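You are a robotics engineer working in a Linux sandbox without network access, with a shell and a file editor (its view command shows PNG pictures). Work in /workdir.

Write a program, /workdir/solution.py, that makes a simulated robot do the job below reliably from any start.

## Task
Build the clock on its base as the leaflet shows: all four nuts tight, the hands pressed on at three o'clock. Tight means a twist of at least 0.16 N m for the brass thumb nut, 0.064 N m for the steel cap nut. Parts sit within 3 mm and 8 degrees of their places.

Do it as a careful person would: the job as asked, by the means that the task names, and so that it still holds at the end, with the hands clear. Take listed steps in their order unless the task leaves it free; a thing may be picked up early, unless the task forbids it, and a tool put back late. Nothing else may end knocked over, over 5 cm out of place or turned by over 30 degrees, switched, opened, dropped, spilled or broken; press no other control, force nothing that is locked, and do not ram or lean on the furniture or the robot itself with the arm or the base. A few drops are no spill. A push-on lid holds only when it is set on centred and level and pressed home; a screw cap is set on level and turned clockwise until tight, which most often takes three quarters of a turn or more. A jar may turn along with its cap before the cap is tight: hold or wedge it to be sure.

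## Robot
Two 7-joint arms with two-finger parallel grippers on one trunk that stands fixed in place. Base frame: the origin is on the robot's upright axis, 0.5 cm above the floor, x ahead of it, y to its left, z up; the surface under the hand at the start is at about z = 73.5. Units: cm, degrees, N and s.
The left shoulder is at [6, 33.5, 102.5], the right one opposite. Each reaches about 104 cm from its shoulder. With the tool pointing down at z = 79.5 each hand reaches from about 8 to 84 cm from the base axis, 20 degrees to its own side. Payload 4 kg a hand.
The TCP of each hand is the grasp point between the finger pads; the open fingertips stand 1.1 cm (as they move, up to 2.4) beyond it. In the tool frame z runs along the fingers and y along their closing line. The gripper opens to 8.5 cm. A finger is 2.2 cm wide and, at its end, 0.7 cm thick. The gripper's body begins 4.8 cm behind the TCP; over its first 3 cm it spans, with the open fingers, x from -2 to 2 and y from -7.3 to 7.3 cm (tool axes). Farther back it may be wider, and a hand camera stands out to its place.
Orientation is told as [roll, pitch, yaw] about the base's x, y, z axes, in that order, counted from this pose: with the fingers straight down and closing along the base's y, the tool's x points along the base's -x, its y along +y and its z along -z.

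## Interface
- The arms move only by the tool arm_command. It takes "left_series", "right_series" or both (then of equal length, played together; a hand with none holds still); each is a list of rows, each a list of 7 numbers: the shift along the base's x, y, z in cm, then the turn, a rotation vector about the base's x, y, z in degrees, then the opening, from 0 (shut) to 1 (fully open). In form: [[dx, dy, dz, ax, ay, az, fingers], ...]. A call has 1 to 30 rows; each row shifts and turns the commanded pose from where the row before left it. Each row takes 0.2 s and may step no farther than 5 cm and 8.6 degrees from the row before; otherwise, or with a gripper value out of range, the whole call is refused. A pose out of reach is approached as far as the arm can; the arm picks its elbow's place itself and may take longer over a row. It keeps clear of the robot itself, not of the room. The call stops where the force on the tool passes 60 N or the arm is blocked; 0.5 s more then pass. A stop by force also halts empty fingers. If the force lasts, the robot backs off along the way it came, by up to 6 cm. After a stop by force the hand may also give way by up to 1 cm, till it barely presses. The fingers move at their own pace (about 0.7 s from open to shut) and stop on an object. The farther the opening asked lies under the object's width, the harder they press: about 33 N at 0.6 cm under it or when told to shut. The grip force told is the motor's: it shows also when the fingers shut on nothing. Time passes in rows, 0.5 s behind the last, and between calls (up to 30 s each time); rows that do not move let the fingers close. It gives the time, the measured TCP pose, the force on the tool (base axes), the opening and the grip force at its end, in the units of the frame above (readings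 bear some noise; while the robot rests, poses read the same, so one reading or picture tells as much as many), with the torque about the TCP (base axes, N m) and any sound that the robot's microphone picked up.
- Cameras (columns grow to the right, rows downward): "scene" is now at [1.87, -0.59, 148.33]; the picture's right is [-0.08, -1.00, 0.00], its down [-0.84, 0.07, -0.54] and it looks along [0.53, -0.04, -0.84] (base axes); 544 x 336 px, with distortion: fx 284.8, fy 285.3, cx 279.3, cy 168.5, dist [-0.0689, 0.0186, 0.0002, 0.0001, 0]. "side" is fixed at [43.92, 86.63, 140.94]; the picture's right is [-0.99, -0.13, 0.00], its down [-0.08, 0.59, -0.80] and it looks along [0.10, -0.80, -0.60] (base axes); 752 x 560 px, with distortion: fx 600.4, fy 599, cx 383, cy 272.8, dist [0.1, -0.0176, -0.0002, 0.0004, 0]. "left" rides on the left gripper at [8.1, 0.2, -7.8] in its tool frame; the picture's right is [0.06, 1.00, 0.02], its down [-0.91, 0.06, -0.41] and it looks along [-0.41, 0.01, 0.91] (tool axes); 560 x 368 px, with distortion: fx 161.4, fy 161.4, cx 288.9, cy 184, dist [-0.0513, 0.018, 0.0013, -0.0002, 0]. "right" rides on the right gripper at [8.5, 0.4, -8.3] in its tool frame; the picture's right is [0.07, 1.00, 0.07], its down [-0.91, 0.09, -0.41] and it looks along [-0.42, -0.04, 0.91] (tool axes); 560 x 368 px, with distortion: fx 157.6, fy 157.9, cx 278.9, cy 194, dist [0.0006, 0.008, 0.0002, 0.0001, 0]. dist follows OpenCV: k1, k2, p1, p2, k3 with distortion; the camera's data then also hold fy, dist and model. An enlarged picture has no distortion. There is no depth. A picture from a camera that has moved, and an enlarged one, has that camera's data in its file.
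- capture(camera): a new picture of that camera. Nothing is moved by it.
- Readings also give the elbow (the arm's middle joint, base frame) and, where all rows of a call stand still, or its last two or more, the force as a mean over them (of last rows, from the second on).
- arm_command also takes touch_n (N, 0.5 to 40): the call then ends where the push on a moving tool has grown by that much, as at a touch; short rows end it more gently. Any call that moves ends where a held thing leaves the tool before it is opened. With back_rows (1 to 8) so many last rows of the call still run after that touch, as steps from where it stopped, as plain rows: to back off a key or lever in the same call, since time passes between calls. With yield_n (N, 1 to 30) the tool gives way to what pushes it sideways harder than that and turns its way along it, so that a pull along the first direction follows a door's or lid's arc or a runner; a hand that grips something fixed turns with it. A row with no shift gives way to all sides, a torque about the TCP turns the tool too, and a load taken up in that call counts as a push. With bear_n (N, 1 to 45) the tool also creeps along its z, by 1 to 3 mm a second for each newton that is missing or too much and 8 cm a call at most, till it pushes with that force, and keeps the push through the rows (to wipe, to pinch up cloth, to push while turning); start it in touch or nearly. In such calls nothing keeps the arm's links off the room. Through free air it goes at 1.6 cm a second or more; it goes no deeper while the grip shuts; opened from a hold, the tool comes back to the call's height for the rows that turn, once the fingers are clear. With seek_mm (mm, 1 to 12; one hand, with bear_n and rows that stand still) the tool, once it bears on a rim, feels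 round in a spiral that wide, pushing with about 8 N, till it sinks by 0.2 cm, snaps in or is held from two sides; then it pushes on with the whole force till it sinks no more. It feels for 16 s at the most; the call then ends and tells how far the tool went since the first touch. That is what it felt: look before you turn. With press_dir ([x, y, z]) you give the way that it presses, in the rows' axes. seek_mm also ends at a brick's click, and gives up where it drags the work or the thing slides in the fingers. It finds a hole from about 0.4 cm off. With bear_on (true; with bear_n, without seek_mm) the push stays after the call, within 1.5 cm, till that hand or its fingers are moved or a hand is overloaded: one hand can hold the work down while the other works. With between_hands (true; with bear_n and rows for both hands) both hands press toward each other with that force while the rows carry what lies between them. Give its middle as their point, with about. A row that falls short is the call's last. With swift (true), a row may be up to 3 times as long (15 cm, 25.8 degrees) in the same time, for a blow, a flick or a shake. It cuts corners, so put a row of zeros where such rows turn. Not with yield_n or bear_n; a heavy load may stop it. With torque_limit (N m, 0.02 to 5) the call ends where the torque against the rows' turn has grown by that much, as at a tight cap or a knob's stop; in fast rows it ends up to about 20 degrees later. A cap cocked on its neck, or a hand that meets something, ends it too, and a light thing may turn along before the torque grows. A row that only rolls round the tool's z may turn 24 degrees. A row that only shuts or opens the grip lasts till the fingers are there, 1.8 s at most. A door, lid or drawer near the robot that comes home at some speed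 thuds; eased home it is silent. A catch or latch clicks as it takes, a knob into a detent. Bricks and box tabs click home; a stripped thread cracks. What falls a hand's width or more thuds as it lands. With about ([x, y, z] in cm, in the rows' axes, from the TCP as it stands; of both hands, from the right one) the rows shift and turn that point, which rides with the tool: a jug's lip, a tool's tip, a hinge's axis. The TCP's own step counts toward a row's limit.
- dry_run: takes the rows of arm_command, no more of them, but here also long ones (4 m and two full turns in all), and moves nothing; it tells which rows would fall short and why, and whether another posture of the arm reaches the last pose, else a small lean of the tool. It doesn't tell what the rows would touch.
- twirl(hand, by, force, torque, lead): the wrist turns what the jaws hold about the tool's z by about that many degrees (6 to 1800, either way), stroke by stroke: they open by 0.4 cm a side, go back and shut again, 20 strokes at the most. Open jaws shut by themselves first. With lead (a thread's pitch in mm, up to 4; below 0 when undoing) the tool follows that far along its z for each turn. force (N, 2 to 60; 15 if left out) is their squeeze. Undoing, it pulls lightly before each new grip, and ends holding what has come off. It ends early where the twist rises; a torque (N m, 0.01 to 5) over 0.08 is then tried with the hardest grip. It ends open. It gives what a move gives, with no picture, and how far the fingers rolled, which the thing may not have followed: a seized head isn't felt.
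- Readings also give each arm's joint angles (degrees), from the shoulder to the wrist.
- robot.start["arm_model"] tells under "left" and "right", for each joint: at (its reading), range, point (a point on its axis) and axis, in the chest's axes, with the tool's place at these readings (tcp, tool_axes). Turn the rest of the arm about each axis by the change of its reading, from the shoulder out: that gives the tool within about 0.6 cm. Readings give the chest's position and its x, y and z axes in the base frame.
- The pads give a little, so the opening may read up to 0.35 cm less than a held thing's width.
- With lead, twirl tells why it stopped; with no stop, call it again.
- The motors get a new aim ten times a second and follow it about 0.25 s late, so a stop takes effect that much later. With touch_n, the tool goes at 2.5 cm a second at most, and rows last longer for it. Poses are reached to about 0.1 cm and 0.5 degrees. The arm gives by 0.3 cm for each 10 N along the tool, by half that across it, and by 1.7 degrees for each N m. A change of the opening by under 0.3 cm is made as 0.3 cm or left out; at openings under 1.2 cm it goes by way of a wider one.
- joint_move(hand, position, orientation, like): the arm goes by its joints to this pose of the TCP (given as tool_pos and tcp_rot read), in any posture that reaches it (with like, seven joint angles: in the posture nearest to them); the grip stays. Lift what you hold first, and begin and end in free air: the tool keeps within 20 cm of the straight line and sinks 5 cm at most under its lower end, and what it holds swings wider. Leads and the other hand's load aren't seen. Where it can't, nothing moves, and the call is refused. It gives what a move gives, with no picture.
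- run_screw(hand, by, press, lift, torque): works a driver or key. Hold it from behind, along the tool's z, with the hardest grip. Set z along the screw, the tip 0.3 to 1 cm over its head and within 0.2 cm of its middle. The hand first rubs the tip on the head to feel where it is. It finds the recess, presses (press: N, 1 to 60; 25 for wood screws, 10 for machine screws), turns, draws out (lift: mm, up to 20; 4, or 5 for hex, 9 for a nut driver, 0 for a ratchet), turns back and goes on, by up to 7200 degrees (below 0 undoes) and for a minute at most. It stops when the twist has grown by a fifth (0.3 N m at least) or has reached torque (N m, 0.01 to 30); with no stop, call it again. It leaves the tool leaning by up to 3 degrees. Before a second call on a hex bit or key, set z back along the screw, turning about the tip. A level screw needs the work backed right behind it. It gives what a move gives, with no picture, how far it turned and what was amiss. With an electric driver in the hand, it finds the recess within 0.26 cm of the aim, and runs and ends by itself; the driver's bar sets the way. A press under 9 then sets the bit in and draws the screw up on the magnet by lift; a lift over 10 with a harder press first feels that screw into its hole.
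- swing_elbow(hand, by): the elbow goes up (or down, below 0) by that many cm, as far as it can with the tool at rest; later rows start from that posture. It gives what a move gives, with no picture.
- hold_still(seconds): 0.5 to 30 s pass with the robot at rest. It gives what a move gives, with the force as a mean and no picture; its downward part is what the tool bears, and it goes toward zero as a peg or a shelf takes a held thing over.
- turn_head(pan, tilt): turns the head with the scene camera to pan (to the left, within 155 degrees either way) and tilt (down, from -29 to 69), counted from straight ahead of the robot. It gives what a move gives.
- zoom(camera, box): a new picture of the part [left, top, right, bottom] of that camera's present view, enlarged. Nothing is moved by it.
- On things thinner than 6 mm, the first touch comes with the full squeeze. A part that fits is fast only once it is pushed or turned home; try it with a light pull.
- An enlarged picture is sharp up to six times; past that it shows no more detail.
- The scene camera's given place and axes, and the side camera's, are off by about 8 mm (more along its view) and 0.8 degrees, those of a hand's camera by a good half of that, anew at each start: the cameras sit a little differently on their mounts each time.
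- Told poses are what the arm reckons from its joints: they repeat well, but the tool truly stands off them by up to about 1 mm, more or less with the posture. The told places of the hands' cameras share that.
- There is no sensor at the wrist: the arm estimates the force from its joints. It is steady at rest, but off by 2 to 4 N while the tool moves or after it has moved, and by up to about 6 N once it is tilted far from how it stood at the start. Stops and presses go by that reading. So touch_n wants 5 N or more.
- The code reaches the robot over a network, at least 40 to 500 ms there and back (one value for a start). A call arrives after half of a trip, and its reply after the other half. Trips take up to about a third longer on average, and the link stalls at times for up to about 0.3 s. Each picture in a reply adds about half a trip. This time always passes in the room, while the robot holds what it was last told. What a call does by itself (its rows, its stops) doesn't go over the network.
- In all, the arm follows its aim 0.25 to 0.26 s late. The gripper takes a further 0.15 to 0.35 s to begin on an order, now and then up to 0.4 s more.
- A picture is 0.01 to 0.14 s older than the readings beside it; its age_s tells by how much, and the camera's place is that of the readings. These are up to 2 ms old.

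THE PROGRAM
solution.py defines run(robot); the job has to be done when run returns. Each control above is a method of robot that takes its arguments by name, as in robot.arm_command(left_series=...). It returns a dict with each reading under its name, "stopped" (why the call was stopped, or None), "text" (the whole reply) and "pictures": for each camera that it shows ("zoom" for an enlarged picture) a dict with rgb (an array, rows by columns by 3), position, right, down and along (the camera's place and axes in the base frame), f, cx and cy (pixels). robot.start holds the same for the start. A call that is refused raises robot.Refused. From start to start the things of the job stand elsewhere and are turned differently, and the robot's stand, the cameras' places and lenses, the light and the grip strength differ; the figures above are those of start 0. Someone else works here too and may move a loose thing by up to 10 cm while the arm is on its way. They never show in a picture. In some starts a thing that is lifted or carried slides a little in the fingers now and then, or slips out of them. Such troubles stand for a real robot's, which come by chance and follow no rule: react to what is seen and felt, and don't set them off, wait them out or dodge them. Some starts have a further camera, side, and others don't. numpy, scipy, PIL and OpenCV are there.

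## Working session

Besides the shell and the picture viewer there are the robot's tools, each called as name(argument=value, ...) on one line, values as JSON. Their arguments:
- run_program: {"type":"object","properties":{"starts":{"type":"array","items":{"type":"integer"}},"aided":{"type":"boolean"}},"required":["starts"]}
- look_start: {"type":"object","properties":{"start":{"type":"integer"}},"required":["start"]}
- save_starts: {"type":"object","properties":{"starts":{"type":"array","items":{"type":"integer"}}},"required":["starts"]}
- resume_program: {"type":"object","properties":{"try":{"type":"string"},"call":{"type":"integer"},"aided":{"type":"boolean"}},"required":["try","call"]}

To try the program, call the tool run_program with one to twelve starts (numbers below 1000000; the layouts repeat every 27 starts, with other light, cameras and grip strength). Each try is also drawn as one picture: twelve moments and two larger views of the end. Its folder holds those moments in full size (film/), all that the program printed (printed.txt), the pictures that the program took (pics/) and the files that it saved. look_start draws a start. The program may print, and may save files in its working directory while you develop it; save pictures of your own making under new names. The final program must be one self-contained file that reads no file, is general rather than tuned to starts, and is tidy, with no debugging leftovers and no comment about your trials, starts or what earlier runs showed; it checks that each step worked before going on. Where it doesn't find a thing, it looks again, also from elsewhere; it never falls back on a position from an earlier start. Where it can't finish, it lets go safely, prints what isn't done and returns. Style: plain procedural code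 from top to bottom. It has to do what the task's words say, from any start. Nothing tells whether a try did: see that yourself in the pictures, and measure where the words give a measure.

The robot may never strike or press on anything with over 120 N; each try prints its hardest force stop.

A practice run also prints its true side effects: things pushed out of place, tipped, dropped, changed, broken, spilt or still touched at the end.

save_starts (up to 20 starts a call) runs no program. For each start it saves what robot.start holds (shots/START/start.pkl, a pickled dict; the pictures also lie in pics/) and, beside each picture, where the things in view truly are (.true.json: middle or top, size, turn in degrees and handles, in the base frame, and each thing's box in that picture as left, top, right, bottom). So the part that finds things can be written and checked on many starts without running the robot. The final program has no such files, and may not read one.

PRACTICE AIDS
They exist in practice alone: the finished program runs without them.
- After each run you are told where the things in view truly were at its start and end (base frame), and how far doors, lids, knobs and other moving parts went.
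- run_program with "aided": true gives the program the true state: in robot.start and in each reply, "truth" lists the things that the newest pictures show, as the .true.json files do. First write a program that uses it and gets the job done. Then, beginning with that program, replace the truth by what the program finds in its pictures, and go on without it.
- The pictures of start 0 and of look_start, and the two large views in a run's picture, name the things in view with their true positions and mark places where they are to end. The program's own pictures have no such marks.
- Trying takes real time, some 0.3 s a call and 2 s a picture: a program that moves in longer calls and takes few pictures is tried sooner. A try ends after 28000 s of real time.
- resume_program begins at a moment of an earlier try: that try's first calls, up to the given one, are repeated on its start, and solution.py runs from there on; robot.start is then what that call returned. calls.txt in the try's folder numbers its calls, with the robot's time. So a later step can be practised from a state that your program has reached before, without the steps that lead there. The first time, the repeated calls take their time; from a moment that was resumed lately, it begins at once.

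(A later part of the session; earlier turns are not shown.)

```bash
cd /workdir && cat src/00_head.py src/05_geometry.py src/07_kit.py
```

```text
from collections import namedtuple
from contextlib import suppress
from functools import lru_cache
from itertools import combinations, product
from types import SimpleNamespace

import cv2
import numpy as np
from numpy.linalg import norm
from scipy.ndimage import maximum_filter1d
from scipy.optimize import least_squares
from scipy.spatial import ConvexHull
from scipy.spatial.distance import cdist
from scipy.spatial.transform import Rotation

UP = np.array([0.0, 0.0, 1.0])
LEVEL = np.eye(3)
STILL = [0.0] * 6
NO_LOAD = np.zeros((1, 3))
TOOL_DOWN = np.diag([-1.0, 1.0, -1.0])
SIDE = {'left': 1, 'right': -1}
SHOULDER = {hand: np.array([6.0, 33.3 * side, 102.5]) for hand, side in SIDE.items()}
UPPER_ARM, FOREARM, WRIST, WIDEST = 42.07, 31.43, 30.95, 8.5


# ---------------------------------------------------------------- geometry

def about_z(deg):
    c, s = np.cos(np.radians(deg)), np.sin(np.radians(deg))
    return np.array([[c, -s, 0], [s, c, 0], [0, 0, 1.0]])


def rodrigues(vector):
    return cv2.Rodrigues(np.asarray(vector, float))[0]


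def wrap(deg):
    return (deg + 180) % 360 - 180


def bearing(vector):
    return np.degrees(np.arctan2(vector[1], vector[0]))


def lean_of(axes):
    return np.degrees(np.arccos(np.clip(axes[2, 2], -1, 1)))


def chain(first, second):
    """A pose is (position, axes as columns); this gives `second`, told in the frame `first`, in the outer frame."""
    return first[0] + first[1] @ second[0], first[1] @ second[1]


def inverse(pose):
    return -pose[1].T @ pose[0], pose[1].T


def shifted(pose, shift):
    return pose[0] + shift, pose[1]


def turned(pose, deg):
    return pose[0], about_z(deg) @ pose[1]


def upright(pose):
    return pose[0], about_z(bearing(pose[1][:, 0]))


def placed(pose, points):
    return np.asarray(points, float) @ pose[1].T + pose[0]


def circle(radius, z, count=24, middle=(0, 0)):
    """Points on a level circle, each followed by its tangent."""
    a = (np.arange(count) + 0.5) * 2 * np.pi / count
    return np.column_stack([middle[0] + radius * np.cos(a), middle[1] + radius * np.sin(a), np.full(count, z),
                            -np.sin(a), np.cos(a), np.zeros(count)])


def line(a, b, count):
    a, b = np.array(a, float), np.array(b, float)
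    along = (np.arange(count)[:, None] + 0.5) / count
    return np.hstack([a + (b - a) * along, np.tile((b - a) / norm(b - a), (count, 1))])


def mirrored(corners, z, step):
    """Points on a level polyline and on its mirror image across the x axis."""
    half = np.vstack([line((*a, z), (*b, z), max(1, round(norm(np.subtract(a, b)) / step)))
                      for a, b in zip(corners, corners[1:])])
    return np.vstack([half, half * [1, -1, 1, 1, -1, 1]])


def rectangle(x, y, z, step):
    return mirrored([(x, 0), (x, y), (-x, y), (-x, 0)], z, step)


def grid(middle, half_x, half_y, step):
    """Level points round a middle, as rows by columns by 3."""
    x, y = np.meshgrid(*[np.arange(-half, half + 1e-6, step) for half in (half_x, half_y)], indexing='ij')
    return np.stack([x, y, 0 * x], -1) + middle


# ---------------------------------------------------------------- the kit (cm)

COLOURS = ['brass', 'copper', 'steel', 'black', 'hole', 'pale', 'not_brass', 'not_black', 'not_pale']
BORE = 0.335


def shape(edges, drums=(), turns=(0,), **patches):
    """What a thing looks like: sharp edges, cylinders along z (x, y, radius, bottom, top) and coloured points.

    `turns` are the directions to try when looking for it; the first colour is its main one."""
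    return SimpleNamespace(edges=np.vstack(edges), drums=np.array(drums, float).reshape(-1, 5),
                           stances=[(np.zeros(3), about_z(turn)) for turn in turns],
                           patches=[(8 + COLOURS.index(name), np.vstack(points)[:, :3])
                                    for name, points in patches.items()])


def stances_of(form, leans, step, axis=(0, 1, 0)):
    """Poses in which a shape stands on the level zero, leant by each of these angles and turned every way."""
    turns = [about_z(turn) @ rodrigues(np.radians(lean) * np.array(axis))
             for lean in leans for turn in range(0, 360, 360 if form.round and lean % 180 == 0 else step)]
    return [(-UP * (form.edges[:, :3] @ axes[2]).min(), axes) for axes in turns]


def fallen_shape(kind, leans, step, edges, drums=(), axis=(0, 1, 0)):
    """A part's shape with its underside added, and the poses that it can rest in, by itself or propped up."""
    top = SHAPES[kind]
    form = shape([top.edges, *edges], [*top.drums, *drums])
    form.patches, form.round = top.patches[:1], len(top.stances) == 1
    form.stances = stances_of(form, leans, step, axis)
    form.propped = stances_of(form, *((range(15, 180, 15), 20) if form.round else ((-32, -16, 16, 32), step)))
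    return form


def fallen_wheel(kind, leans, level, inner):
    edges = [circle(BORE, 0, 32), circle(inner, level - 0.3, 64), circle(inner + 0.38, level - 0.3, 23)]
    return fallen_shape(kind, leans, 12, edges, [(0, 0, 0.62, 0, level), (0, 0, inner + 0.38, level - 0.3, level)])


def fallen_hand(kind):
    return fallen_shape(kind, (0, 90, -90, 180), 4, [circle(BORE, 0), circle(0.75, 0, 32)], axis=(1, 0, 0))


def wheel_shape(height, level, inner, metal):
    edges = [circle(BORE, height, 32), circle(0.62, height - 0.06, 32), circle(0.78, level + 0.13, 16),
             circle(inner, level, 64), circle(inner + 0.38, level, 23)]
    return shape(edges, [(0, 0, 0.62, level + 0.13, height - 0.06)], **{metal: [circle(inner + 0.18, level)]},
                 hole=[circle(0.1, height, 4)])


def hand_shape(neck, wide, half_width, tip):
    blade = [(0.8, 0.22), (neck, 0.15), (wide, half_width), (tip, 0)]
    inside = [circle(0.55, 0.9, 8), line((0.8, 0, 0.1), (tip - 0.4, 0, 0.1), 16),
              circle(0.6 * half_width, 0.1, 6, (wide + 0.1, 0))]
    beside = [(1.8, 0.6), (neck, 0.55), (wide, half_width + 0.35), (tip + 0.6, 0.05)]
    return shape([circle(BORE, 0.9), circle(0.75, 0.85, 32), mirrored(blade, 0.15, 0.15)], [(0, 0, 0.75, 0, 0.85)],
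                 range(0, 360, 4), black=inside, not_black=[mirrored(beside, 0.1, 0.3)])


def leaflet_border(inset):
    """The A3 leaflet stands on its long edge and leans back along x."""
    border = rectangle(14.85 - inset, 21 - inset, 0, 1.5) + [14.85, 0, 0, 0, 0, 0]
    return (border.reshape(-1, 3) @ rodrigues([0, np.radians(62), 0])).reshape(-1, 6)


# Pins of the base: x, y, tip, shoulder, radius under the shoulder. x points to three o'clock, y to twelve.
PINS = {
    'centre': (0, 0, 12.55, 2.45, 0.45), 'barrel': (-4.45, 0, 5.3, 2.4, 0.45), 'third': (3.64, 0, 7.5, 4.4, 0.45),
    'escape': (6.9, 0, 7.5, 4.95, 0.45), 'anchor': (9.9, 0, 7.5, 5.85, 0.45), 'bell': (-10.5, 5.0, 8.2, 6.3, 0.58),
    'three': (11.8, 0, 9.5, 7.55, 0.58), 'nine': (-11.8, 0, 9.5, 7.55, 0.58),
    'one': (3.3, 5.7, 8.87, 7.9, 0.47), 'five': (3.3, -5.7, 8.87, 7.9, 0.47),
    'seven': (-3.3, -5.7, 8.87, 7.9, 0.47), 'eleven': (-3.3, 5.7, 8.87, 7.9, 0.47),
}
PLATE = 2.25
PITCH = 0.1
HANDS = ('hour hand', 'minute hand')
POINTERS = ('anchor', *HANDS)
LOOK_ALIKES = (HANDS, ('centre wheel', 'third wheel', 'escape wheel'))
THREAD = 0.6
TWIST = {'thumb nut': 0.16, 'cap nut': 0.064}
ANCHOR_ARM = [(-0.15, 0.66), (0.21, 2.34), (1.3, 2.32), (1.54, 1.86), (0.59, 1.9), (0.41, 0.52)]

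# Each shape has its origin at the foot of its axis.
SHAPES = {
    'base': shape([rectangle(13.3, 7.55, PLATE, 0.6)],
                  [(x, y, r, PLATE, shoulder) for x, y, _, shoulder, r in PINS.values() if shoulder > 3],
                  range(0, 180, 4), brass=[rectangle(12.6, 6.9, PLATE, 2), rectangle(8, 3, PLATE, 3)],
                  not_brass=[rectangle(14, 8.2, 2, 2)]),
    'leaflet': shape([leaflet_border(0)], (), range(-90, 91, 2), pale=[leaflet_border(0.4)],
                     not_pale=[leaflet_border(-1.5)]),
    'pin': shape([circle(0.19, 0), circle(0.295, -0.11)], [(0, 0, 0.295, -0.7, -0.11)]),
    'barrel': shape([circle(BORE, 2, 48), circle(2.27, 2), circle(2.39, 2), circle(2.63, 2, 32),
                     circle(2.71, 1.92, 32), circle(3.55, 0.35, 29), circle(3.85, 0.3, 29)],
                    [(0, 0, 2.71, 0.35, 1.92)], brass=[circle(1.2, 2), circle(2, 2)], hole=[circle(0.1, 2, 4)]),
    'centre wheel': wheel_shape(4.0, 2.6, 2.38, 'brass'),
    'third wheel': wheel_shape(2.6, 1.24, 1.97, 'copper'),
    'escape wheel': wheel_shape(2.4, 1.21, 1.29, 'steel'),
    'anchor': shape([circle(BORE, 1.5), circle(0.65, 1.45, 32), mirrored(ANCHOR_ARM, 0.3, 0.12)],
                    [(0, 0, 0.65, 0, 1.45)], range(0, 360, 6),
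                    black=[circle(0.45, 1.4, 6), mirrored([(0, 0.6), (0.3, 2.1), (1.3, 2.1)], 0.2, 0.25)],
                    not_black=[mirrored([(1.1, 0.9), (1.1, 1.4)], 0.2, 0.2),
                               mirrored([(-0.6, 1.2), (-0.2, 2.8), (1.6, 2.8)], 0.2, 0.4)]),
    'anchor arms': shape([mirrored([(0, 1.36), *ANCHOR_ARM[1:5], (0.52, 1.36)], 0.3, 0.12)],
                         black=[mirrored([(0.3, 1.5), (0.4, 2.1), (1.3, 2.1)], 0.3, 0.25)]),
    'bell': shape([circle(0.35, 2.1, 48), circle(2.1, 1.55, 32), circle(2.4, 0.75, 32)], [(0, 0, 2.4, 0, 0.75)],
                  steel=[circle(0.7, 2.05, 8), circle(1.3, 1.8, 12)], hole=[circle(0.1, 2.1, 4)]),
    'bridge': shape([rectangle(13.1, 1.1, 0.5, 0.5)] + [circle(BORE, 0.5, 24, (x, 0)) for x in (-11.8, 0, 11.8)],
                    (), range(0, 180, 2), brass=[rectangle(12.7, 0.65, 0.5, 1.5)],
                    not_brass=[rectangle(13.9, 1.9, 0.3, 1.5)]),
    'thumb nut': shape([circle(BORE, 1.1), circle(1.1, 1.1, 48)], [(0, 0, 1.1, 0, 1.1)],
                       brass=[circle(0.75, 1.1, 12)], not_brass=[circle(1.55, 0.5)], hole=[circle(0.1, 1.1, 4)]),
    'hour wheel': shape([circle(BORE, 1.6, 32), circle(0.7, 1.6), circle(0.75, 1.55), circle(1.56, 0.3, 47)],
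                        [(0, 0, 0.75, 0.3, 1.55)], brass=[circle(1.25, 0.3)], hole=[circle(0.1, 1.6, 4)]),
    'dial': shape([circle(7.82, 1.5, 96), circle(5.33, 1.5, 72)], pale=[circle(5.7, 1.5), circle(7.4, 1.5)],
                  not_pale=[circle(4.4, 1.5), circle(8.7, 1.5)]),
    'hour hand': hand_shape(3.1, 3.7, 0.62, 5.05),
    'minute hand': hand_shape(4.5, 5.35, 0.38, 7.15),
    'cap nut': shape([circle(0.65, 1.4, 40), circle(0.9, 1.11, 32)], [(0, 0, 0.9, 0, 1.11)],
                     steel=[circle(0.1, 1.4, 4), circle(0.4, 1.4, 6)]),
}
FALLEN = {
    'barrel': fallen_shape('barrel', (0, 14, 180), 30, [circle(BORE, 0, 48), circle(3.55, 0, 59), circle(3.85, 0, 59)],
                           [(0, 0, 3.55, 0, 0.3)]),
    'centre wheel': fallen_wheel('centre wheel', (0, 25, 46, 148), 2.6, 2.38),
    'third wheel': fallen_wheel('third wheel', (0, 29, 143), 1.24, 1.97),
    'escape wheel': fallen_wheel('escape wheel', (0, 37, 135), 1.21, 1.29),
    'anchor': fallen_shape('anchor', (0, -90, 127, 180), 8, [circle(BORE, 0), mirrored(ANCHOR_ARM, 0, 0.12)]),
    'bell': fallen_shape('bell', (0, 20, 110, 180), 20, [circle(2.4, 0, 48), circle(2.15, 0, 48)],
                         [(0, 0, 2.1, 0.75, 1.55)]),
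    'bridge': fallen_shape('bridge', (0, 4, 9), 2, []),
    'thumb nut': fallen_shape('thumb nut', (0, 90), 12, [circle(BORE, 0), circle(1.1, 0, 48)]),
    'hour wheel': fallen_shape('hour wheel', (0, 125, 180), 15, [circle(BORE, 0, 32), circle(1.56, 0, 47)],
                               [(0, 0, 1.56, 0, 0.3)]),
    'dial': fallen_shape('dial', (0, 6, 12), 45, [circle(0.5, 0, 1)]),
    'hour hand': fallen_hand('hour hand'),
    'minute hand': fallen_hand('minute hand'),
    'cap nut': fallen_shape('cap nut', (0, 90, 180), 12, [circle(BORE, 0), circle(0.85, 0.03, 40)]),
}
SMALL_PARTS = ['barrel', 'centre wheel', 'third wheel', 'hour wheel', 'minute hand', 'hour hand', 'anchor',
               'thumb nut', 'escape wheel', 'bell', 'cap nut']

# A part's height, its width where it is gripped, and how far the fingers reach down from its top.
GRIPS = {
    'barrel': (2.0, 5.45, 1.3), 'centre wheel': (4.0, 1.25, 1.0), 'third wheel': (2.6, 1.25, 1.0),
    'escape wheel': (2.4, 1.25, 0.95), 'anchor': (1.5, 1.25, 1.0), 'bell': (2.1, 4.8, 1.9), 'bridge': (0.5, 2.2, 0.75),
    'thumb nut': (1.1, 2.2, 0.85), 'hour wheel': (1.6, 1.5, 1.05), 'dial': (1.5, 2.5, 0.9),
    'hour hand': (0.9, 1.45, 0.62), 'minute hand': (0.9, 1.45, 0.62), 'cap nut': (1.4, 1.8, 1.1),
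}

# The point by which a fallen part is gripped in order to right it, and its width there.
SIDE_GRIPS = {
    'barrel': ((0, 0, 0.17), 7.3), 'centre wheel': ((0, 0, 2.45), 5.65), 'third wheel': ((0, 0, 1.1), 4.85),
    'escape wheel': ((0, 0, 1.06), 3.45), 'anchor': ((0.7, 0, 0.15), 4.68), 'bell': ((0, 0, 0.5), 4.8),
    'thumb nut': ((0, 0, 0.55), 2.2), 'hour wheel': ((0, 0, 0.15), 3.25), 'hour hand': ((0, 0, 0.62), 1.45),
    'minute hand': ((0, 0, 0.62), 1.45), 'cap nut': ((0, 0, 0.6), 1.8),
}

# Parts that have to be held sideways on, and by how much their bores let them lean for the sake of the arm's reach.
LEANS = {'anchor': (0, 4, -4, 8, -8), 'bridge': (0, 3, -3, 5.5, -5.5)}

# The leaflet's steps: the part, its pin and direction, the height of its foot when it is home and when it meets
# the pin, and how far it may slide home by itself.
Step = namedtuple('Step', 'kind pin direction home entry fall')
STEPS = [
    Step('barrel', 'barrel', 0, 2.35, 5.3, 2.1), Step('centre wheel', 'centre', 0, 2.43, 12.55, 2.1),
    Step('third wheel', 'third', 0, 4.43, 7.5, 2.1), Step('escape wheel', 'escape', 0, 4.95, 7.5, 1.4),
    Step('anchor', 'anchor', 180, 5.85, 7.5, 0.7), Step('bell', 'bell', 0, 4.4, 6.3, 1.4),
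    Step('bridge', 'centre', 0, 7.57, 12.55, 0.7), Step('thumb nut', 'three', 0, 8.07, 9.5, 0),
    Step('thumb nut', 'nine', 0, 8.07, 9.5, 0), Step('thumb nut', 'bell', 0, 6.5, 8.2, 0),
    Step('hour wheel', 'centre', 0, 8.07, 12.55, 2.1), Step('dial', 'centre', 0, 7.9, 8.95, 0),
    Step('hour hand', 'centre', 0, 9.75, 12.55, 0), Step('minute hand', 'centre', 90, 10.65, 12.55, 0),
    Step('cap nut', 'centre', 0, 11.55, 12.55, 0),
]


def form_of(kind, pose):
    return SHAPES[kind] if lean_of(pose[1]) < 15 else FALLEN[kind]


def steadied(kind, pose, axes, limit):
    """The pose without its lean from these axes, if that is too small to trust. The bridge's roll hardly shows."""
    local = axes.T @ pose[1]
    lean = np.degrees(norm(local[2, :2] * [1, 0.12 if kind == 'bridge' else 1]))
    if local[2, 2] < 0 or lean > (1.2 if kind in ('bridge', 'dial') else limit):
        return pose
    return pose[0], axes @ about_z(bearing(local[:, 0]))


def middle_of(kind, pose):
    return placed(pose, FALLEN[kind].edges[:, :3].mean(0))


class GiveUp(Exception):
    """The job cannot go on."""
```

```bash
cd /workdir && cat src/10_motion.py src/15_room.py
```

```text
# ---------------------------------------------------------------- arms

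def tool_axes(heading, tilt, roll=0.0):
    """Tool axes as columns: the camera's side faces `heading`, and the fingers lean that way by `tilt`."""
    lean = rodrigues([0, -np.radians(tilt), 0]) @ rodrigues([np.radians(roll), 0, 0])
    return about_z(heading) @ lean @ np.diag([1.0, -1, -1])


def azimuth(hand, p):
    return bearing(np.asarray(p)[:2] - SHOULDER[hand][:2])


def tool_angles(hand, p, axes):
    """Heading, tilt and roll, with the heading counted on the side that the wrist can turn through."""
    heading, pitch, roll = Rotation.from_matrix(axes @ np.diag([1.0, -1, -1])).as_euler('ZYX', degrees=True)
    ahead = azimuth(hand, p - WRIST * axes[:, 2])
    return np.array([ahead + wrap(heading - ahead), -pitch, roll])


def posture(hand, p, axes):
    """Elbow-up joint angles for a tool pose, and the wrist's distance from the shoulder."""
    z = axes[:, 2]
    wrist = p - WRIST * z - SHOULDER[hand]
    span = norm(wrist)
    d = np.clip(span, UPPER_ARM - FOREARM + 0.1, UPPER_ARM + FOREARM - 0.01)
    turn = np.arctan2(wrist[1], wrist[0])
    rise = np.arcsin(wrist[2] / span) + np.arccos((UPPER_ARM ** 2 + d * d - FOREARM ** 2) / (2 * UPPER_ARM * d))
    bend = np.arccos((d * d - UPPER_ARM ** 2 - FOREARM ** 2) / (2 * UPPER_ARM * FOREARM))
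    plane = about_z(np.degrees(turn)) @ rodrigues([0, np.pi / 2 - rise + bend, 0])
    m = plane.T @ axes @ np.diag([-1.0, -1, 1])
    side = SIDE[hand]
    joints = [-side * turn, np.pi / 2 - rise, 0, bend, side * np.arctan2(m[1, 2], m[0, 2]),
              np.arccos(np.clip(m[2, 2], -1, 1)), side * np.arctan2(m[2, 1], -m[2, 0])]
    return np.degrees(joints), span


def strain(hand, p, axes):
    """How awkward a tool pose is for the arm; infinite where it is out of reach."""
    q, span = posture(hand, p, axes)
    from_other = min(norm((point - SHOULDER[hand] * [1, -1, 1])[:2]) for point in (p, p - WRIST * axes[:, 2]))
    if not (29 < span < 72.6 and 14 < q[5] < 112 and abs(q[4]) < 125 and abs(q[6]) < 165 and abs(q[0]) < 120
            and from_other > 19):
        return np.inf
    over = [(span - 69) / 4, (38 - span) / 8, (28 - q[5]) / 12, (abs(q[4]) - 80) / 40, (abs(q[6]) - 100) / 60,
            (30 - from_other) / 6]
    return sum(max(0.0, x) ** 2 for x in over)


def tool(job, hand):
    turn = Rotation.from_euler('xyz', job.reading[hand + '_tcp_rot'], degrees=True).as_matrix()
    return np.array(job.reading[hand + '_tool_pos'], float), turn @ TOOL_DOWN


def send(job, hand, steps, **options):
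    """Plays rows of shifts and turns at the present opening; tells why they stopped, if they did."""
    rows = [[float(x) for x in step] + [float(job.opening[hand] / WIDEST)] for step in steps]
    for first in range(0, len(rows), 30):
        job.reading = job.robot.arm_command(**{hand + '_series': rows[first:first + 30]}, **options)
        job.heard += ''.join(row for row in job.reading['text'].splitlines() if row.startswith('heard'))
        if job.reading['stopped'] or 'out of reach' in job.reading['text']:
            return job.reading['stopped'] or 'out of reach'
    return None


def grip(job, hand, opening):
    job.opening[hand] = min(opening, WIDEST)
    send(job, hand, [STILL])
    return job.reading[hand + '_opening']


def path(hand, start, goal, pace=4.5):
    """Tool poses, a row apart, from one pose to another; the wrist goes straight, but in an arc round the shoulder."""
    first, last = tool_angles(hand, *start), tool_angles(hand, *goal)
    wrists = np.array([(p - WRIST * axes[:, 2] - SHOULDER[hand])[:2] for p, axes in (start, goal)])

    def at(part):
        axes, shares = tool_axes(*(first + part * (last - first))), np.array([1 - part, part])
        out = max(norm(shares @ wrists), min(46, shares @ norm(wrists, axis=1)))
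        wrist = out * about_z(shares @ bearing(wrists.T))[:2, 0]
        return np.append((SHOULDER[hand] + WRIST * axes[:, 2])[:2] + wrist, shares @ [start[0][2], goal[0][2]]), axes

    count = int(norm(last - first) / 8) + 1
    while True:
        poses = [at(k / count) for k in range(count + 1)]
        longest = norm(np.diff([p for p, _ in poses], axis=0), axis=1).max()
        if longest <= pace:
            return poses[1:]
        count = int(count * longest / pace) + 1


def rows_through(poses):
    return [[*(b[0] - a[0]), *Rotation.from_matrix(b[1] @ a[1].T).as_rotvec(degrees=True)]
            for a, b in zip(poses, poses[1:])]


def move(job, hand, *goals, pace=4.5, **options):
    poses = [tool(job, hand)]
    for goal in goals:
        poses += path(hand, poses[-1], goal, pace)
    return send(job, hand, rows_through(poses) + [STILL], **options)


def shift_by(job, hand, shift, pace=1.5, **options):
    count = int(norm(shift) / pace) + 1
    return send(job, hand, [[*(shift / count), 0, 0, 0]] * count + [STILL], **options)


def joint_move(job, hand, p, axes):
    """Goes by the joints to a pose, elbow up; tells whether there was a way."""
    turn = Rotation.from_matrix(axes @ TOOL_DOWN).as_euler('xyz', degrees=True)
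    with suppress(job.robot.Refused):
        job.reading = job.robot.joint_move(hand=hand, position=p.tolist(), orientation=turn.tolist(),
                                           like=posture(hand, p, axes)[0].tolist())
        return True
    return False


def park_pose(job, hand):
    """Where the hand waits: out to its side, and farther round if the work lies that way."""
    side = SIDE[hand]
    turn = side * np.clip(52 + side * bearing(job.base[0]), 72, 112)
    return SHOULDER[hand] + about_z(turn) @ [44, 0, 4], tool_axes(turn - 22 * side, 0)


# ---------------------------------------------------------------- keeping clear

def fingertip(opening):
    """How far the fingertips stand beyond the TCP."""
    return np.sqrt(5.715 ** 2 - (opening / 2 - 0.55) ** 2) - 3.265


@lru_cache
def gripper_solids(opening):
    """Corners of convex solids that cover the gripper's +y half: pad, two links, palm, body and camera."""
    gap, tip = opening / 2 - 0.05, fingertip(opening) + 0.05
    sections = [
        (-1.15, 1.15, [(gap, tip), (gap + 0.8, tip), (gap + 1.45, tip - 0.6), (gap + 1.45, tip - 4), (gap, tip - 4)]),
        (-1.8, 1.8, [(gap, tip - 3.6), (gap + 3.1, tip - 4.4), (6.5 + gap / 3.5, -6.5 - gap / 2), (gap, tip - 5.2)]),
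        (-2, 2, [(gap, tip - 4.3), (gap + 1.4, tip - 4.3), (2, -7.5), (0.6, -7.5)]),
        (-2, 2, [(-1, -4.8), (2.2, -4.8), (4.2, -8), (-1, -8)]),
        (-5.5, 4, [(-4, -8), (4.2, -8), (4.2, -WRIST), (-4, -WRIST)]),
        (4, 10.5, [(-4, -7.5), (4.5, -7.5), (4.5, -14), (-4, -14)])]
    return [np.array([(x, y, z) for y, z in corners for x in ends]) for *ends, corners in sections]


CAUTION = (1, 2, 2, 2, 4, 4)


@lru_cache
def gripper_faces(opening):
    """The planes of these solids, scaled so that those farther from the fingertips ask for more room."""
    return [np.unique(ConvexHull(corners).equations.round(4), axis=0) / scale
            for corners, scale in zip(gripper_solids(opening), CAUTION)]


def room(points, pose, opening):
    """How far the gripper at this pose keeps from the points."""
    local = placed(inverse(pose), points)
    local[:, 1] = abs(local[:, 1])
    local = local[(local[:, 1] < 10) & (abs(local[:, 0] - 2.5) < 12)]
    return min((faces[:, :3] @ local.T + faces[:, 3:]).max(0).min(initial=1.0) for faces in gripper_faces(opening))


def headroom(pose, opening, level):
    """How far the gripper at this pose keeps above a level."""
    slope = pose[1][2] * [1, 0, 1] - abs(pose[1][2]) * [0, 1, 0]
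    return min(((corners @ slope).min() + pose[0][2] - level) / scale
               for corners, scale in zip(gripper_solids(opening), CAUTION))


def crowding(gap):
    return np.inf if gap < 0.08 else 4 * max(0.0, 0.6 - gap) ** 2


def bulk(kind, pose):
    form = FALLEN.get(kind, SHAPES[kind])
    return placed(pose, np.vstack([form.edges[::2, :3], form.patches[0][1]]))


def obstacles(job, without=None):
    """Points on the leaflet, the clock as built so far and the loose parts."""
    clock = [circle(r if z <= shoulder else 0.3, z, 6, (x, y))[:, :3] for x, y, tip, shoulder, r in PINS.values()
             for z in (shoulder - 1.5, *np.linspace(shoulder, tip, int(tip - shoulder) + 2))]
    clock += [grid(PLATE * UP, 14.5, 8.75, 1.25).reshape(-1, 3)] + [bulk(*fitted) for fitted in job.fitted]
    loose = [bulk(part.kind, part.pose) for part in job.loose if part is not without]
    return np.vstack([job.leaflet, placed(job.base, np.vstack(clock))] + loose)


def aloft(job, pose, load=NO_LOAD):
    """The tool pose raised until the fingers and their load (points in the tool's axes) pass over the clock."""
    hang = max(2.7, -(load @ pose[1][2]).min())
    return shifted(pose, UP * max(0.0, job.base[0][2] + 14.2 + hang - pose[0][2]))


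def drawn_in(hand, pose, by):
    away = (pose[0] - SHOULDER[hand]) * [1, 1, 0]
    return shifted(pose, -away / norm(away) * np.clip(norm(away) - 42, 0, by))


def route_trouble(job, hand, stations, load):
    """Above zero where the way through these poses is out of reach or comes near the leaflet."""
    trouble = 0.0
    for pose in (pose for a, b in zip(stations, stations[1:]) for pose in path(hand, a, b, 3)):
        gap = min(room(job.leaflet, pose, WIDEST), cdist(placed(pose, load), job.leaflet).min(initial=9) / 6)
        trouble += max(0.0, 0.6 - gap) + 0.3 * np.isinf(strain(hand, *pose))
    return trouble


def lowest_pass(job, pose, load, around):
    """The least height at which the laden tool passes well over what lies under this pose."""
    while True:
        lower_pose = shifted(pose, -UP)
        points = placed(lower_pose, load)
        near = around[abs(around - points.mean(0)).max(1) < 16]
        gap = min(cdist(points, near).min(initial=9), points[:, 2].min() - job.base[0][2])
        if gap < 2.4 or room(near, lower_pose, 5.5) < 1:
            return pose[0][2]
        pose = lower_pose


def kept_low(job, hand, route, load, goal):
    """The route lowered so that the load stays near the table and rises only for what is in its way."""
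    around = np.vstack([obstacles(job, job.way.part), job.clutter[::3] + 2 * UP])
    poses = [route[0]] + [pose for a, b in zip(route, route[1:]) for pose in path(hand, a, b, 2)]
    heights = maximum_filter1d([lowest_pass(job, pose, load, around) for pose in poses], 5)
    heights = np.maximum(heights, min(tool(job, hand)[0][2], goal[0][2]))
    return [(np.append(p[:2], z), axes)
            for (p, axes), z in zip(poses + poses[-1:], [*heights, max(heights[-1], goal[0][2])])]


def straighten(job, hand, load=NO_LOAD):
    """Takes the arm to its parking place in the usual posture, from which it strays as it works."""
    for goal in (aloft(job, tool(job, hand), load), *(turned(park_pose(job, hand), deg) for deg in (0, 60, -60))):
        move(job, hand, goal)
        if joint_move(job, hand, *park_pose(job, hand)):
            return


def route_to(job, hand, goal, load):
    start, end = aloft(job, tool(job, hand), load), aloft(job, goal, load)
    routes = [[start, end]] + [[start, *(shifted(drawn_in(hand, pose, by), UP * rise) for pose in (start, end)), end]
                               for rise in (0, 14) for by in (8, 16, 26, 40)]
    if route_trouble(job, hand, routes[0], load) > 0:
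        routes.sort(key=lambda route: route_trouble(job, hand, route, load))
    return routes[0] if load is NO_LOAD else kept_low(job, hand, routes[0], load, goal)


def travel(job, hand, goal, load=NO_LOAD):
    """Takes the tool up, and over to above the goal; the other hand makes way first. A load goes low and gently."""
    if job.at_work not in (None, hand):
        park(job)
    job.at_work, pace = hand, 4.5 if load is NO_LOAD else 2.1
    stopped = move(job, hand, *route_to(job, hand, goal, load), pace=pace)
    if stopped == 'out of reach' and strain(hand, *aloft(job, goal, load)) < np.inf:
        straighten(job, hand, load)
        move(job, hand, *route_to(job, hand, goal, load), pace=pace)


def park(job):
    hand = job.at_work
    if hand:
        travel(job, hand, park_pose(job, hand))
        if abs(job.reading[hand + '_joint angles'] - posture(hand, *park_pose(job, hand))[0]).max() > 30:
            straighten(job, hand)
        job.at_work = None
```

```bash
cd /workdir && cat src/20_vision.py
```

```text
# ---------------------------------------------------------------- pictures

def make_view(picture, mount, screens=(), red=1.0):
    """A picture with its camera's data; `screens` are sets of corners of solids that hide what is behind them."""
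    u, _, vt = np.linalg.svd(np.column_stack([picture['right'], picture['down'], picture['along']]))
    rgb = np.uint8(np.minimum(picture['rgb'] * [red, 1, 1], 255).round())
    view = mounted(SimpleNamespace(
        rgb=rgb, told=(np.array(picture['position'], float), u @ vt), dist=picture.get('dist'),
        focal=np.array([picture['f'], picture.get('fy', picture['f'])]),
        middle=np.array([picture['cx'], picture['cy']]), size=np.array(picture['rgb'].shape[1::-1]), layers={}), mount)
    view.clear = np.ones(view.rgb.shape[:2], np.float32)
    for corners in screens:
        cv2.fillConvexPoly(view.clear, cv2.convexHull(project(view, corners).round().astype(np.int32)), 0)
    view.gx, view.gy = gradients(view.rgb, view.clear, 1.0)
    return view


def gradients(rgb, clear, blur):
    soft = cv2.GaussianBlur(np.sqrt(rgb.astype(np.float32) + 4), (0, 0), blur)
    return [cv2.Sobel(soft, cv2.CV_32F, *order) * clear[..., None] / 8 for order in ((1, 0), (0, 1))]


def mounted(view, mount):
    """The view with its camera shifted and turned, in the camera's own axes, from where it is told to be."""
    origin, axes = chain(view.told, (mount[:3], rodrigues(mount[3:])))
    return SimpleNamespace(**{**vars(view), 'origin': origin, 'axes': axes})


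def camera_of(view):
    """A view's camera data without its pixels."""
    return SimpleNamespace(**{name: value for name, value in vars(view).items()
                              if name not in ('rgb', 'clear', 'gx', 'gy', 'layers')})


@lru_cache
def fold(k1, k2):
    """The squared radius, outside the picture, beyond which the formula for a lens's distortion turns back."""
    return max(np.linspace(0, 8, 81), key=lambda r2: np.sqrt(r2) * (1 + r2 * (k1 + r2 * k2)))


def project(view, points):
    local = (np.asarray(points, float) - view.origin) @ view.axes
    xy = local[..., :2] / np.maximum(local[..., 2:], 0.5)
    if view.dist is not None:
        k1, k2, p1, p2, k3 = view.dist
        r2 = np.minimum((xy * xy).sum(-1, keepdims=True), fold(k1, k2))
        xy = xy * (1 + r2 * (k1 + r2 * (k2 + r2 * k3)) + 2 * (xy @ [[p2], [p1]])) + r2 * [p2, p1]
    return xy * view.focal + view.middle


def sight(view, pixels):
    """Unit rays through pixels."""
    xy = (np.asarray(pixels, float) - view.middle) / view.focal
    if view.dist is not None:
        xy = cv2.undistortPointsIter(xy.reshape(-1, 1, 2), LEVEL, np.array(view.dist, float), None, None,
                                     (cv2.TERM_CRITERIA_COUNT, 30, 0)).reshape(xy.shape)
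    rays = np.concatenate([xy, np.ones_like(xy[..., :1])], -1) @ view.axes.T
    return rays / norm(rays, axis=-1, keepdims=True)


def at_height(view, pixels, z):
    rays = sight(view, pixels)
    return view.origin + rays * (z - view.origin[2]) / np.minimum(rays[..., 2:], -0.05)


def pixels_per_cm(view, point):
    return view.focal[0] / max(1.0, (point - view.origin) @ view.axes[:, 2])


def sample(image, pixels):
    pixels = np.asarray(pixels, np.float32)
    values = cv2.remap(image, pixels.reshape(-1, pixels.shape[-2], 2), None, cv2.INTER_LINEAR)
    return values.reshape(pixels.shape[:-1] + image.shape[2:])


def outline(view, form, pose):
    """The edges of a shape that the camera can see, as points with their tangents."""
    eye = (view.origin - pose[0]) @ pose[1]
    edges = form.edges
    if len(form.drums):
        x, y, radius, low, high = form.drums.T
        toward = np.arctan2(eye[1] - y, eye[0] - x)
        half = np.arccos(radius / np.maximum(np.hypot(eye[0] - x, eye[1] - y), radius))
        sides = [np.column_stack([x + radius * np.cos(a), y + radius * np.sin(a), low + (high - low) * k,
                                  0 * x, 0 * x, 1 + 0 * x])[half > 1.2]
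                 for a in (toward - half, toward + half) for k in (0.2, 0.4, 0.6, 0.8)]
        edges = np.vstack([edges] + sides)
        start, ray = edges[:, None, :3], (eye - edges[:, :3])[:, None]
        offset = start[..., :2] - form.drums[:, :2]
        ends = np.sort([(z - start[..., 2]) / ray[..., 2] for z in (low + 0.01, high - 0.01)], axis=0)
        nearest = -(offset * ray[..., :2]).sum(-1) / ((ray[..., :2] ** 2).sum(-1) + 1e-9)
        nearest = np.clip(nearest, np.maximum(ends[0], 0), ends[1])
        hidden = (ends[1] > 0) & (norm(offset + nearest[..., None] * ray[..., :2], axis=-1) < radius - 0.01)
        edges = edges[~hidden.any(1)]
    return np.hstack([placed(pose, edges[:, :3]), edges[:, 3:] @ pose[1].T])


def edge_pixels(view, edges):
    """Where edge points fall in the picture, and their normals there."""
    pixels = project(view, edges[:, :3])
    along = project(view, edges[:, :3] + 0.01 * edges[:, 3:]) - pixels
    return pixels, along[:, ::-1] * [1, -1] / (norm(along, axis=1, keepdims=True) + 1e-12)


def across(gx, gy, nx, ny):
    """By how much the colour changes faster across an edge than along it."""
    return np.maximum(norm(gx * nx + gy * ny, axis=-1) - norm(gx * ny - gy * nx, axis=-1), 0)


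def ramp(value, low, high):
    return np.clip((value - low) / (high - low), 0, 1)


def layers_of(view, shrink):
    """Edge strength in eight directions, then how well each pixel suits each colour name."""
    if shrink not in view.layers:
        rgb, clear = [cv2.resize(image, None, fx=1 / shrink, fy=1 / shrink, interpolation=cv2.INTER_AREA)
                      for image in (view.rgb, view.clear)]
        clear = cv2.erode(clear, np.ones((3, 3)))
        gx, gy = gradients(rgb, clear, 0.7)
        strength = np.array([across(gx, gy, float(np.cos(a)), float(np.sin(a))) for a in np.arange(8) * np.pi / 8])
        r, g, b = np.log(cv2.GaussianBlur(rgb.astype(np.float32), (0, 0), 0.6) + 6).transpose(2, 0, 1)
        light = np.maximum(r, g) - np.percentile(g[clear >= clear.max()], 60)
        yellow = ramp(g - b - 0.8 * (r - g), 0.12, 0.3)
        brass = yellow * ramp(r - g, 0.02, 0.1)
        copper = (1 - 0.7 * yellow) * ramp(r - g, 0.22, 0.34)
        steel = ramp(abs(r - b), 0.45, 0.25) * ramp(light, -1.0, -0.6)
        black = ramp(light, -0.35, -0.8)
        hole = ramp(cv2.morphologyEx(light, cv2.MORPH_BLACKHAT, np.ones((17, 17))), 0.15, 0.5)
        pale = ramp(abs(r - b), 0.6, 0.4) * ramp(r - np.percentile(r, 30), 0.25, 0.5)
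        colours = np.array([brass, copper, steel, black, hole, pale, 1 - brass, 1 - black, 1 - pale]) * clear
        view.layers[shrink] = np.pad(np.concatenate([strength / (strength + 0.3), colours]),
                                     ((0, 0), (MARGIN, MARGIN), (MARGIN, MARGIN))).astype(np.float32)
    return view.layers[shrink]


MARGIN = 90


def search(view, form, pose, reach, detail=14):
    """Slides a shape up to `reach` cm over the picture, seen at about `detail` pixels a cm; gives (score, pose)."""
    edges = outline(view, form, pose)
    middle = edges[:, :3].mean(0)
    scale = pixels_per_cm(view, middle)
    shrink = max(1, round(scale / detail))
    layers = layers_of(view, shrink)
    half = int(min(reach * scale / shrink + 1, MARGIN / 2 - 1))
    windows = np.lib.stride_tricks.sliding_window_view(layers, (2 * half + 1,) * 2, axis=(1, 2))

    def mean_of(layer, pixels):
        corner = np.round((pixels + 0.5) / shrink - 0.5).astype(int) + MARGIN - half
        column, row = np.clip(corner, 0, np.array(windows.shape[2:0:-1]) - 1).T
        return windows[layer, row, column].mean(0)

    pixels, normals = edge_pixels(view, edges)
    score = mean_of(np.round(np.arctan2(normals[:, 1], normals[:, 0]) * 8 / np.pi).astype(int) % 8, pixels)
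    for colour, points in form.patches:
        score *= 0.2 + 0.8 * mean_of(colour, project(view, placed(pose, points)))
    row, column = np.unravel_index(score.argmax(), score.shape)
    found = at_height(view, project(view, middle) + shrink * np.array([column - half, row - half]), middle[2])
    return float(score[row, column]), (pose[0] + found - middle, pose[1])


def scan(view, form, cells, reach):
    """Searches for a shape round each cell where its main colour shows; gives the best (score, pose) for each."""
    colour, points = form.patches[0]
    size = int(2 * reach * max((pixels_per_cm(view, cell) for cell in cells), default=0)) + 1
    near = cv2.dilate(layers_of(view, 1)[colour], np.ones((size, size)))
    results = {}
    for stance in form.stances if len(cells) else ():
        likely = sample(near, project(view, cells[:, None] + placed(stance, points)) + MARGIN).mean(1) > 0.6
        for k in np.flatnonzero(likely):
            results.setdefault(k, []).append(search(view, form, shifted(stance, cells[k]), reach))
    return [best_of(tries) for tries in results.values()]


def snap(view, edges, spread):
    """The nearest clear edge in the picture for each edge point: its pixel, normal and weight."""
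    pixels, normals = edge_pixels(view, edges)
    steps = np.arange(-int(6 * spread + 2), int(6 * spread + 2) + 1) * 0.5
    probes = pixels[:, None] + steps[:, None] * normals[:, None]
    s = across(sample(view.gx, probes), sample(view.gy, probes), normals[:, None, :1], normals[:, None, 1:])
    mid = s[:, 1:-1]
    weight = (mid >= s[:, :-2]) * (mid > s[:, 2:]) * mid / (mid + 0.15) * np.exp(-0.5 * (steps[1:-1] / spread) ** 2)
    rows, best = np.arange(len(s)), weight.argmax(1)
    a, b, c = s[rows, best], s[rows, best + 1], s[rows, best + 2]
    shift = steps[best + 1] + 0.25 * np.clip((c - a) / np.maximum(2 * b - a - c, 1e-6), -1, 1)
    return pixels + shift[:, None] * normals, normals, weight[rows, best]


def agreement(view, form, pose):
    """How well the visible part of a shape's outline lies on edges of the picture, from 0 to 1."""
    edges = outline(view, form, pose)
    seen = sample(view.clear, project(view, edges[:, :3]))
    return float((snap(view, edges, 1.5)[2] * seen).sum() / max(seen.sum(), 0.4 * len(seen)))


def nudged(pose, change, pivot):
    """The pose shifted by change[:3] and turned by change[3:] about a point of its own."""
    axes = rodrigues(change[3:]) @ pose[1]
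    return pose[0] + change[:3] + (pose[1] - axes) @ pivot, axes


def refine(views, form, pose, doubt, spreads=(4, 3, 2, 1.5, 1.2)):
    """Fits a shape's pose to the edges in the views; `doubt` is how far each shift and turn may be off."""
    pivot = form.edges[:, :3].mean(0)
    change, prior = np.zeros(6), np.diag(1 / np.square(doubt))
    for spread in spreads:
        now = nudged(pose, change, pivot)
        slopes, misses, weights = [], [], []
        for view in views:
            edges = outline(view, form, now)
            local = placed(inverse(now), edges[:, :3])
            found, normals, weight = snap(view, edges, spread)
            off = np.array([((project(view, placed(nudged(pose, change + d, pivot), local)) - found) * normals).sum(1)
                            for d in 1e-4 * np.eye(7, 6, -1)])
            slopes.append((off[1:] - off[0]).T / 1e-4)
            misses.append(off[0])
            weights.append(weight)
        slope, miss, weight, step = np.vstack(slopes), np.concatenate(misses), np.concatenate(weights), np.zeros(6)
        for _ in range(4):
            w = weight / (1 + ((miss + slope @ step) / (0.6 * spread)) ** 2)
            step = np.linalg.solve(slope.T @ (slope * w[:, None]) + prior, -slope.T @ (w * miss) - prior @ change)
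        change = change + step
    pose = nudged(pose, change, pivot)
    return np.mean([agreement(view, form, pose) for view in views]), pose


def best_of(results):
    return max(results, key=lambda result: result[0], default=(0.0, None))


def ranked(results, least=0.0):
    return sorted((result for result in results if result[0] >= least), key=lambda result: -result[0])


def crossing(views, points):
    """Where the views' lines of sight to their points pass nearest one another, and how far they miss that place."""
    sideways = [LEVEL - np.outer(ray, ray) / (ray @ ray) for ray in (p - view.origin for view, p in zip(views, points))]
    place = np.linalg.solve(sum(sideways) + 1e-3 * LEVEL, sum(map(np.dot, sideways, points)) + 1e-3 * points[0])
    return place, max(norm(matrix @ (place - p)) for matrix, p in zip(sideways, points))


def recognise(views, form, poses, reach):
    """Of poses that may each be off by up to `reach`, fits the likeliest to all views; gives the best (score, pose)."""
    tries = []
    for pose in poses:
        scores, found = zip(*(search(view, form, pose, reach) for view in views))
        middle = pose[1] @ form.edges[:, :3].mean(0)
        place, miss = crossing(views, [p + middle for p, _ in found])
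        tries.append((np.mean(scores) / (1 + (miss / 0.5) ** 2), (place - middle, pose[1])))
    fits = [refine(views, form, pose, [0.2, 0.2, 0.3, 0.1, 0.1, 0.1], (8, 6, 4, 3, 2, 1.5, 1.2))
            for _, pose in ranked(tries)[:16]]
    return best_of((score * ramp(np.mean([search(view, form, pose, 0)[0] for view in views]), -0.4, 0.6), pose)
                   for score, pose in fits)


def lens(job, camera, pose=None):
    """A camera's whole view from where it stands now, or with the tool at a pose, to aim by."""
    view = job.lenses[camera]
    if camera in SIDE:
        view.told = chain(pose or tool(job, camera), job.brackets[camera])
    return mounted(view, job.mounts[camera])


def in_frame(view, points):
    pixels = project(view, points)
    return ((pixels > 4) & (pixels < view.size - 4)).all(1)


def screened(job, view, point):
    """Whether the leaflet stands between the camera and a point."""
    return cdist(np.linspace(view.origin, point, 12), job.leaflet).min(initial=9) < 2.5


def own_screens(job, camera):
    """Corners of solids that cover the parts of the robot in a camera's view: its hand's fingers, or both arms."""
    if camera in SIDE:
        solids = gripper_solids(job.reading[camera + '_opening'])[:4]
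        return [placed(tool(job, camera), corners * [1, side, 1]) for corners in solids for side in (-1, 1)]
    cube, solids = np.array(list(product((-5.5, 5.5), repeat=3))), []
    for hand in SIDE:
        p, axes = tool(job, hand)
        joints = [SHOULDER[hand] - 25 * UP, SHOULDER[hand], job.reading[hand + '_elbow'], p - WRIST * axes[:, 2], p]
        solids += [np.vstack([a + cube, b + cube]) for a, b in zip(joints, joints[1:])]
    return solids


def look(job, camera, box=None):
    if box is None:
        picture = job.robot.capture(camera=camera)['pictures'][camera]
    else:
        picture = job.robot.zoom(camera=camera, box=[int(round(x)) for x in box])['pictures']['zoom']
    return make_view(picture, job.mounts[camera], own_screens(job, camera), job.reds[camera])


def look_round(job, pan):
    """The scene camera's view, turned this far to the left of the base."""
    job.reading = job.robot.turn_head(pan=float(np.clip(bearing(job.base[0]) + pan, -150, 150)), tilt=52)
    view = look(job, 'scene')
    job.lenses['scene'] = camera_of(view)
    return view


def look_at(job, camera, points, rim):
    """An enlarged view of these points and `rim` cm round them."""
    wide = lens(job, camera)
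    pixels, margin = project(wide, points), rim * pixels_per_cm(wide, points.mean(0))
    low, high = np.clip([pixels.min(0) - margin, pixels.max(0) + margin], 0, wide.size)
    size = wide.size * max(((high - low) / wide.size).max(), 1 / 6)
    corner = np.clip((low + high - size) / 2, 0, wide.size - size)
    return look(job, camera, [*corner, *(corner + size)] if size[0] < 0.85 * wide.size[0] else None)


def close_ups(job, camera, points, rim, detail=np.inf):
    """Views, enlarged up to `detail` pixels a cm, that between them show the points; each with its points' indices."""
    wide = lens(job, camera)
    pixels = project(wide, points)
    todo = np.flatnonzero(in_frame(wide, points))
    while len(todo):
        first = todo[pixels[todo, 0].argmin()]
        scale = pixels_per_cm(wide, points[first])
        span = np.maximum(wide.size * max(1 / 6, scale / detail) - 2 * rim * scale, 1)
        corners = [pixels[first] - span * [0.01, part] for part in np.linspace(0.01, 0.99, 7)]
        group = max((todo[((pixels[todo] >= c) & (pixels[todo] <= c + span)).all(1)] for c in corners), key=len)
        yield look_at(job, camera, points[group], rim), group
        todo = np.setdiff1d(todo, group)
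```

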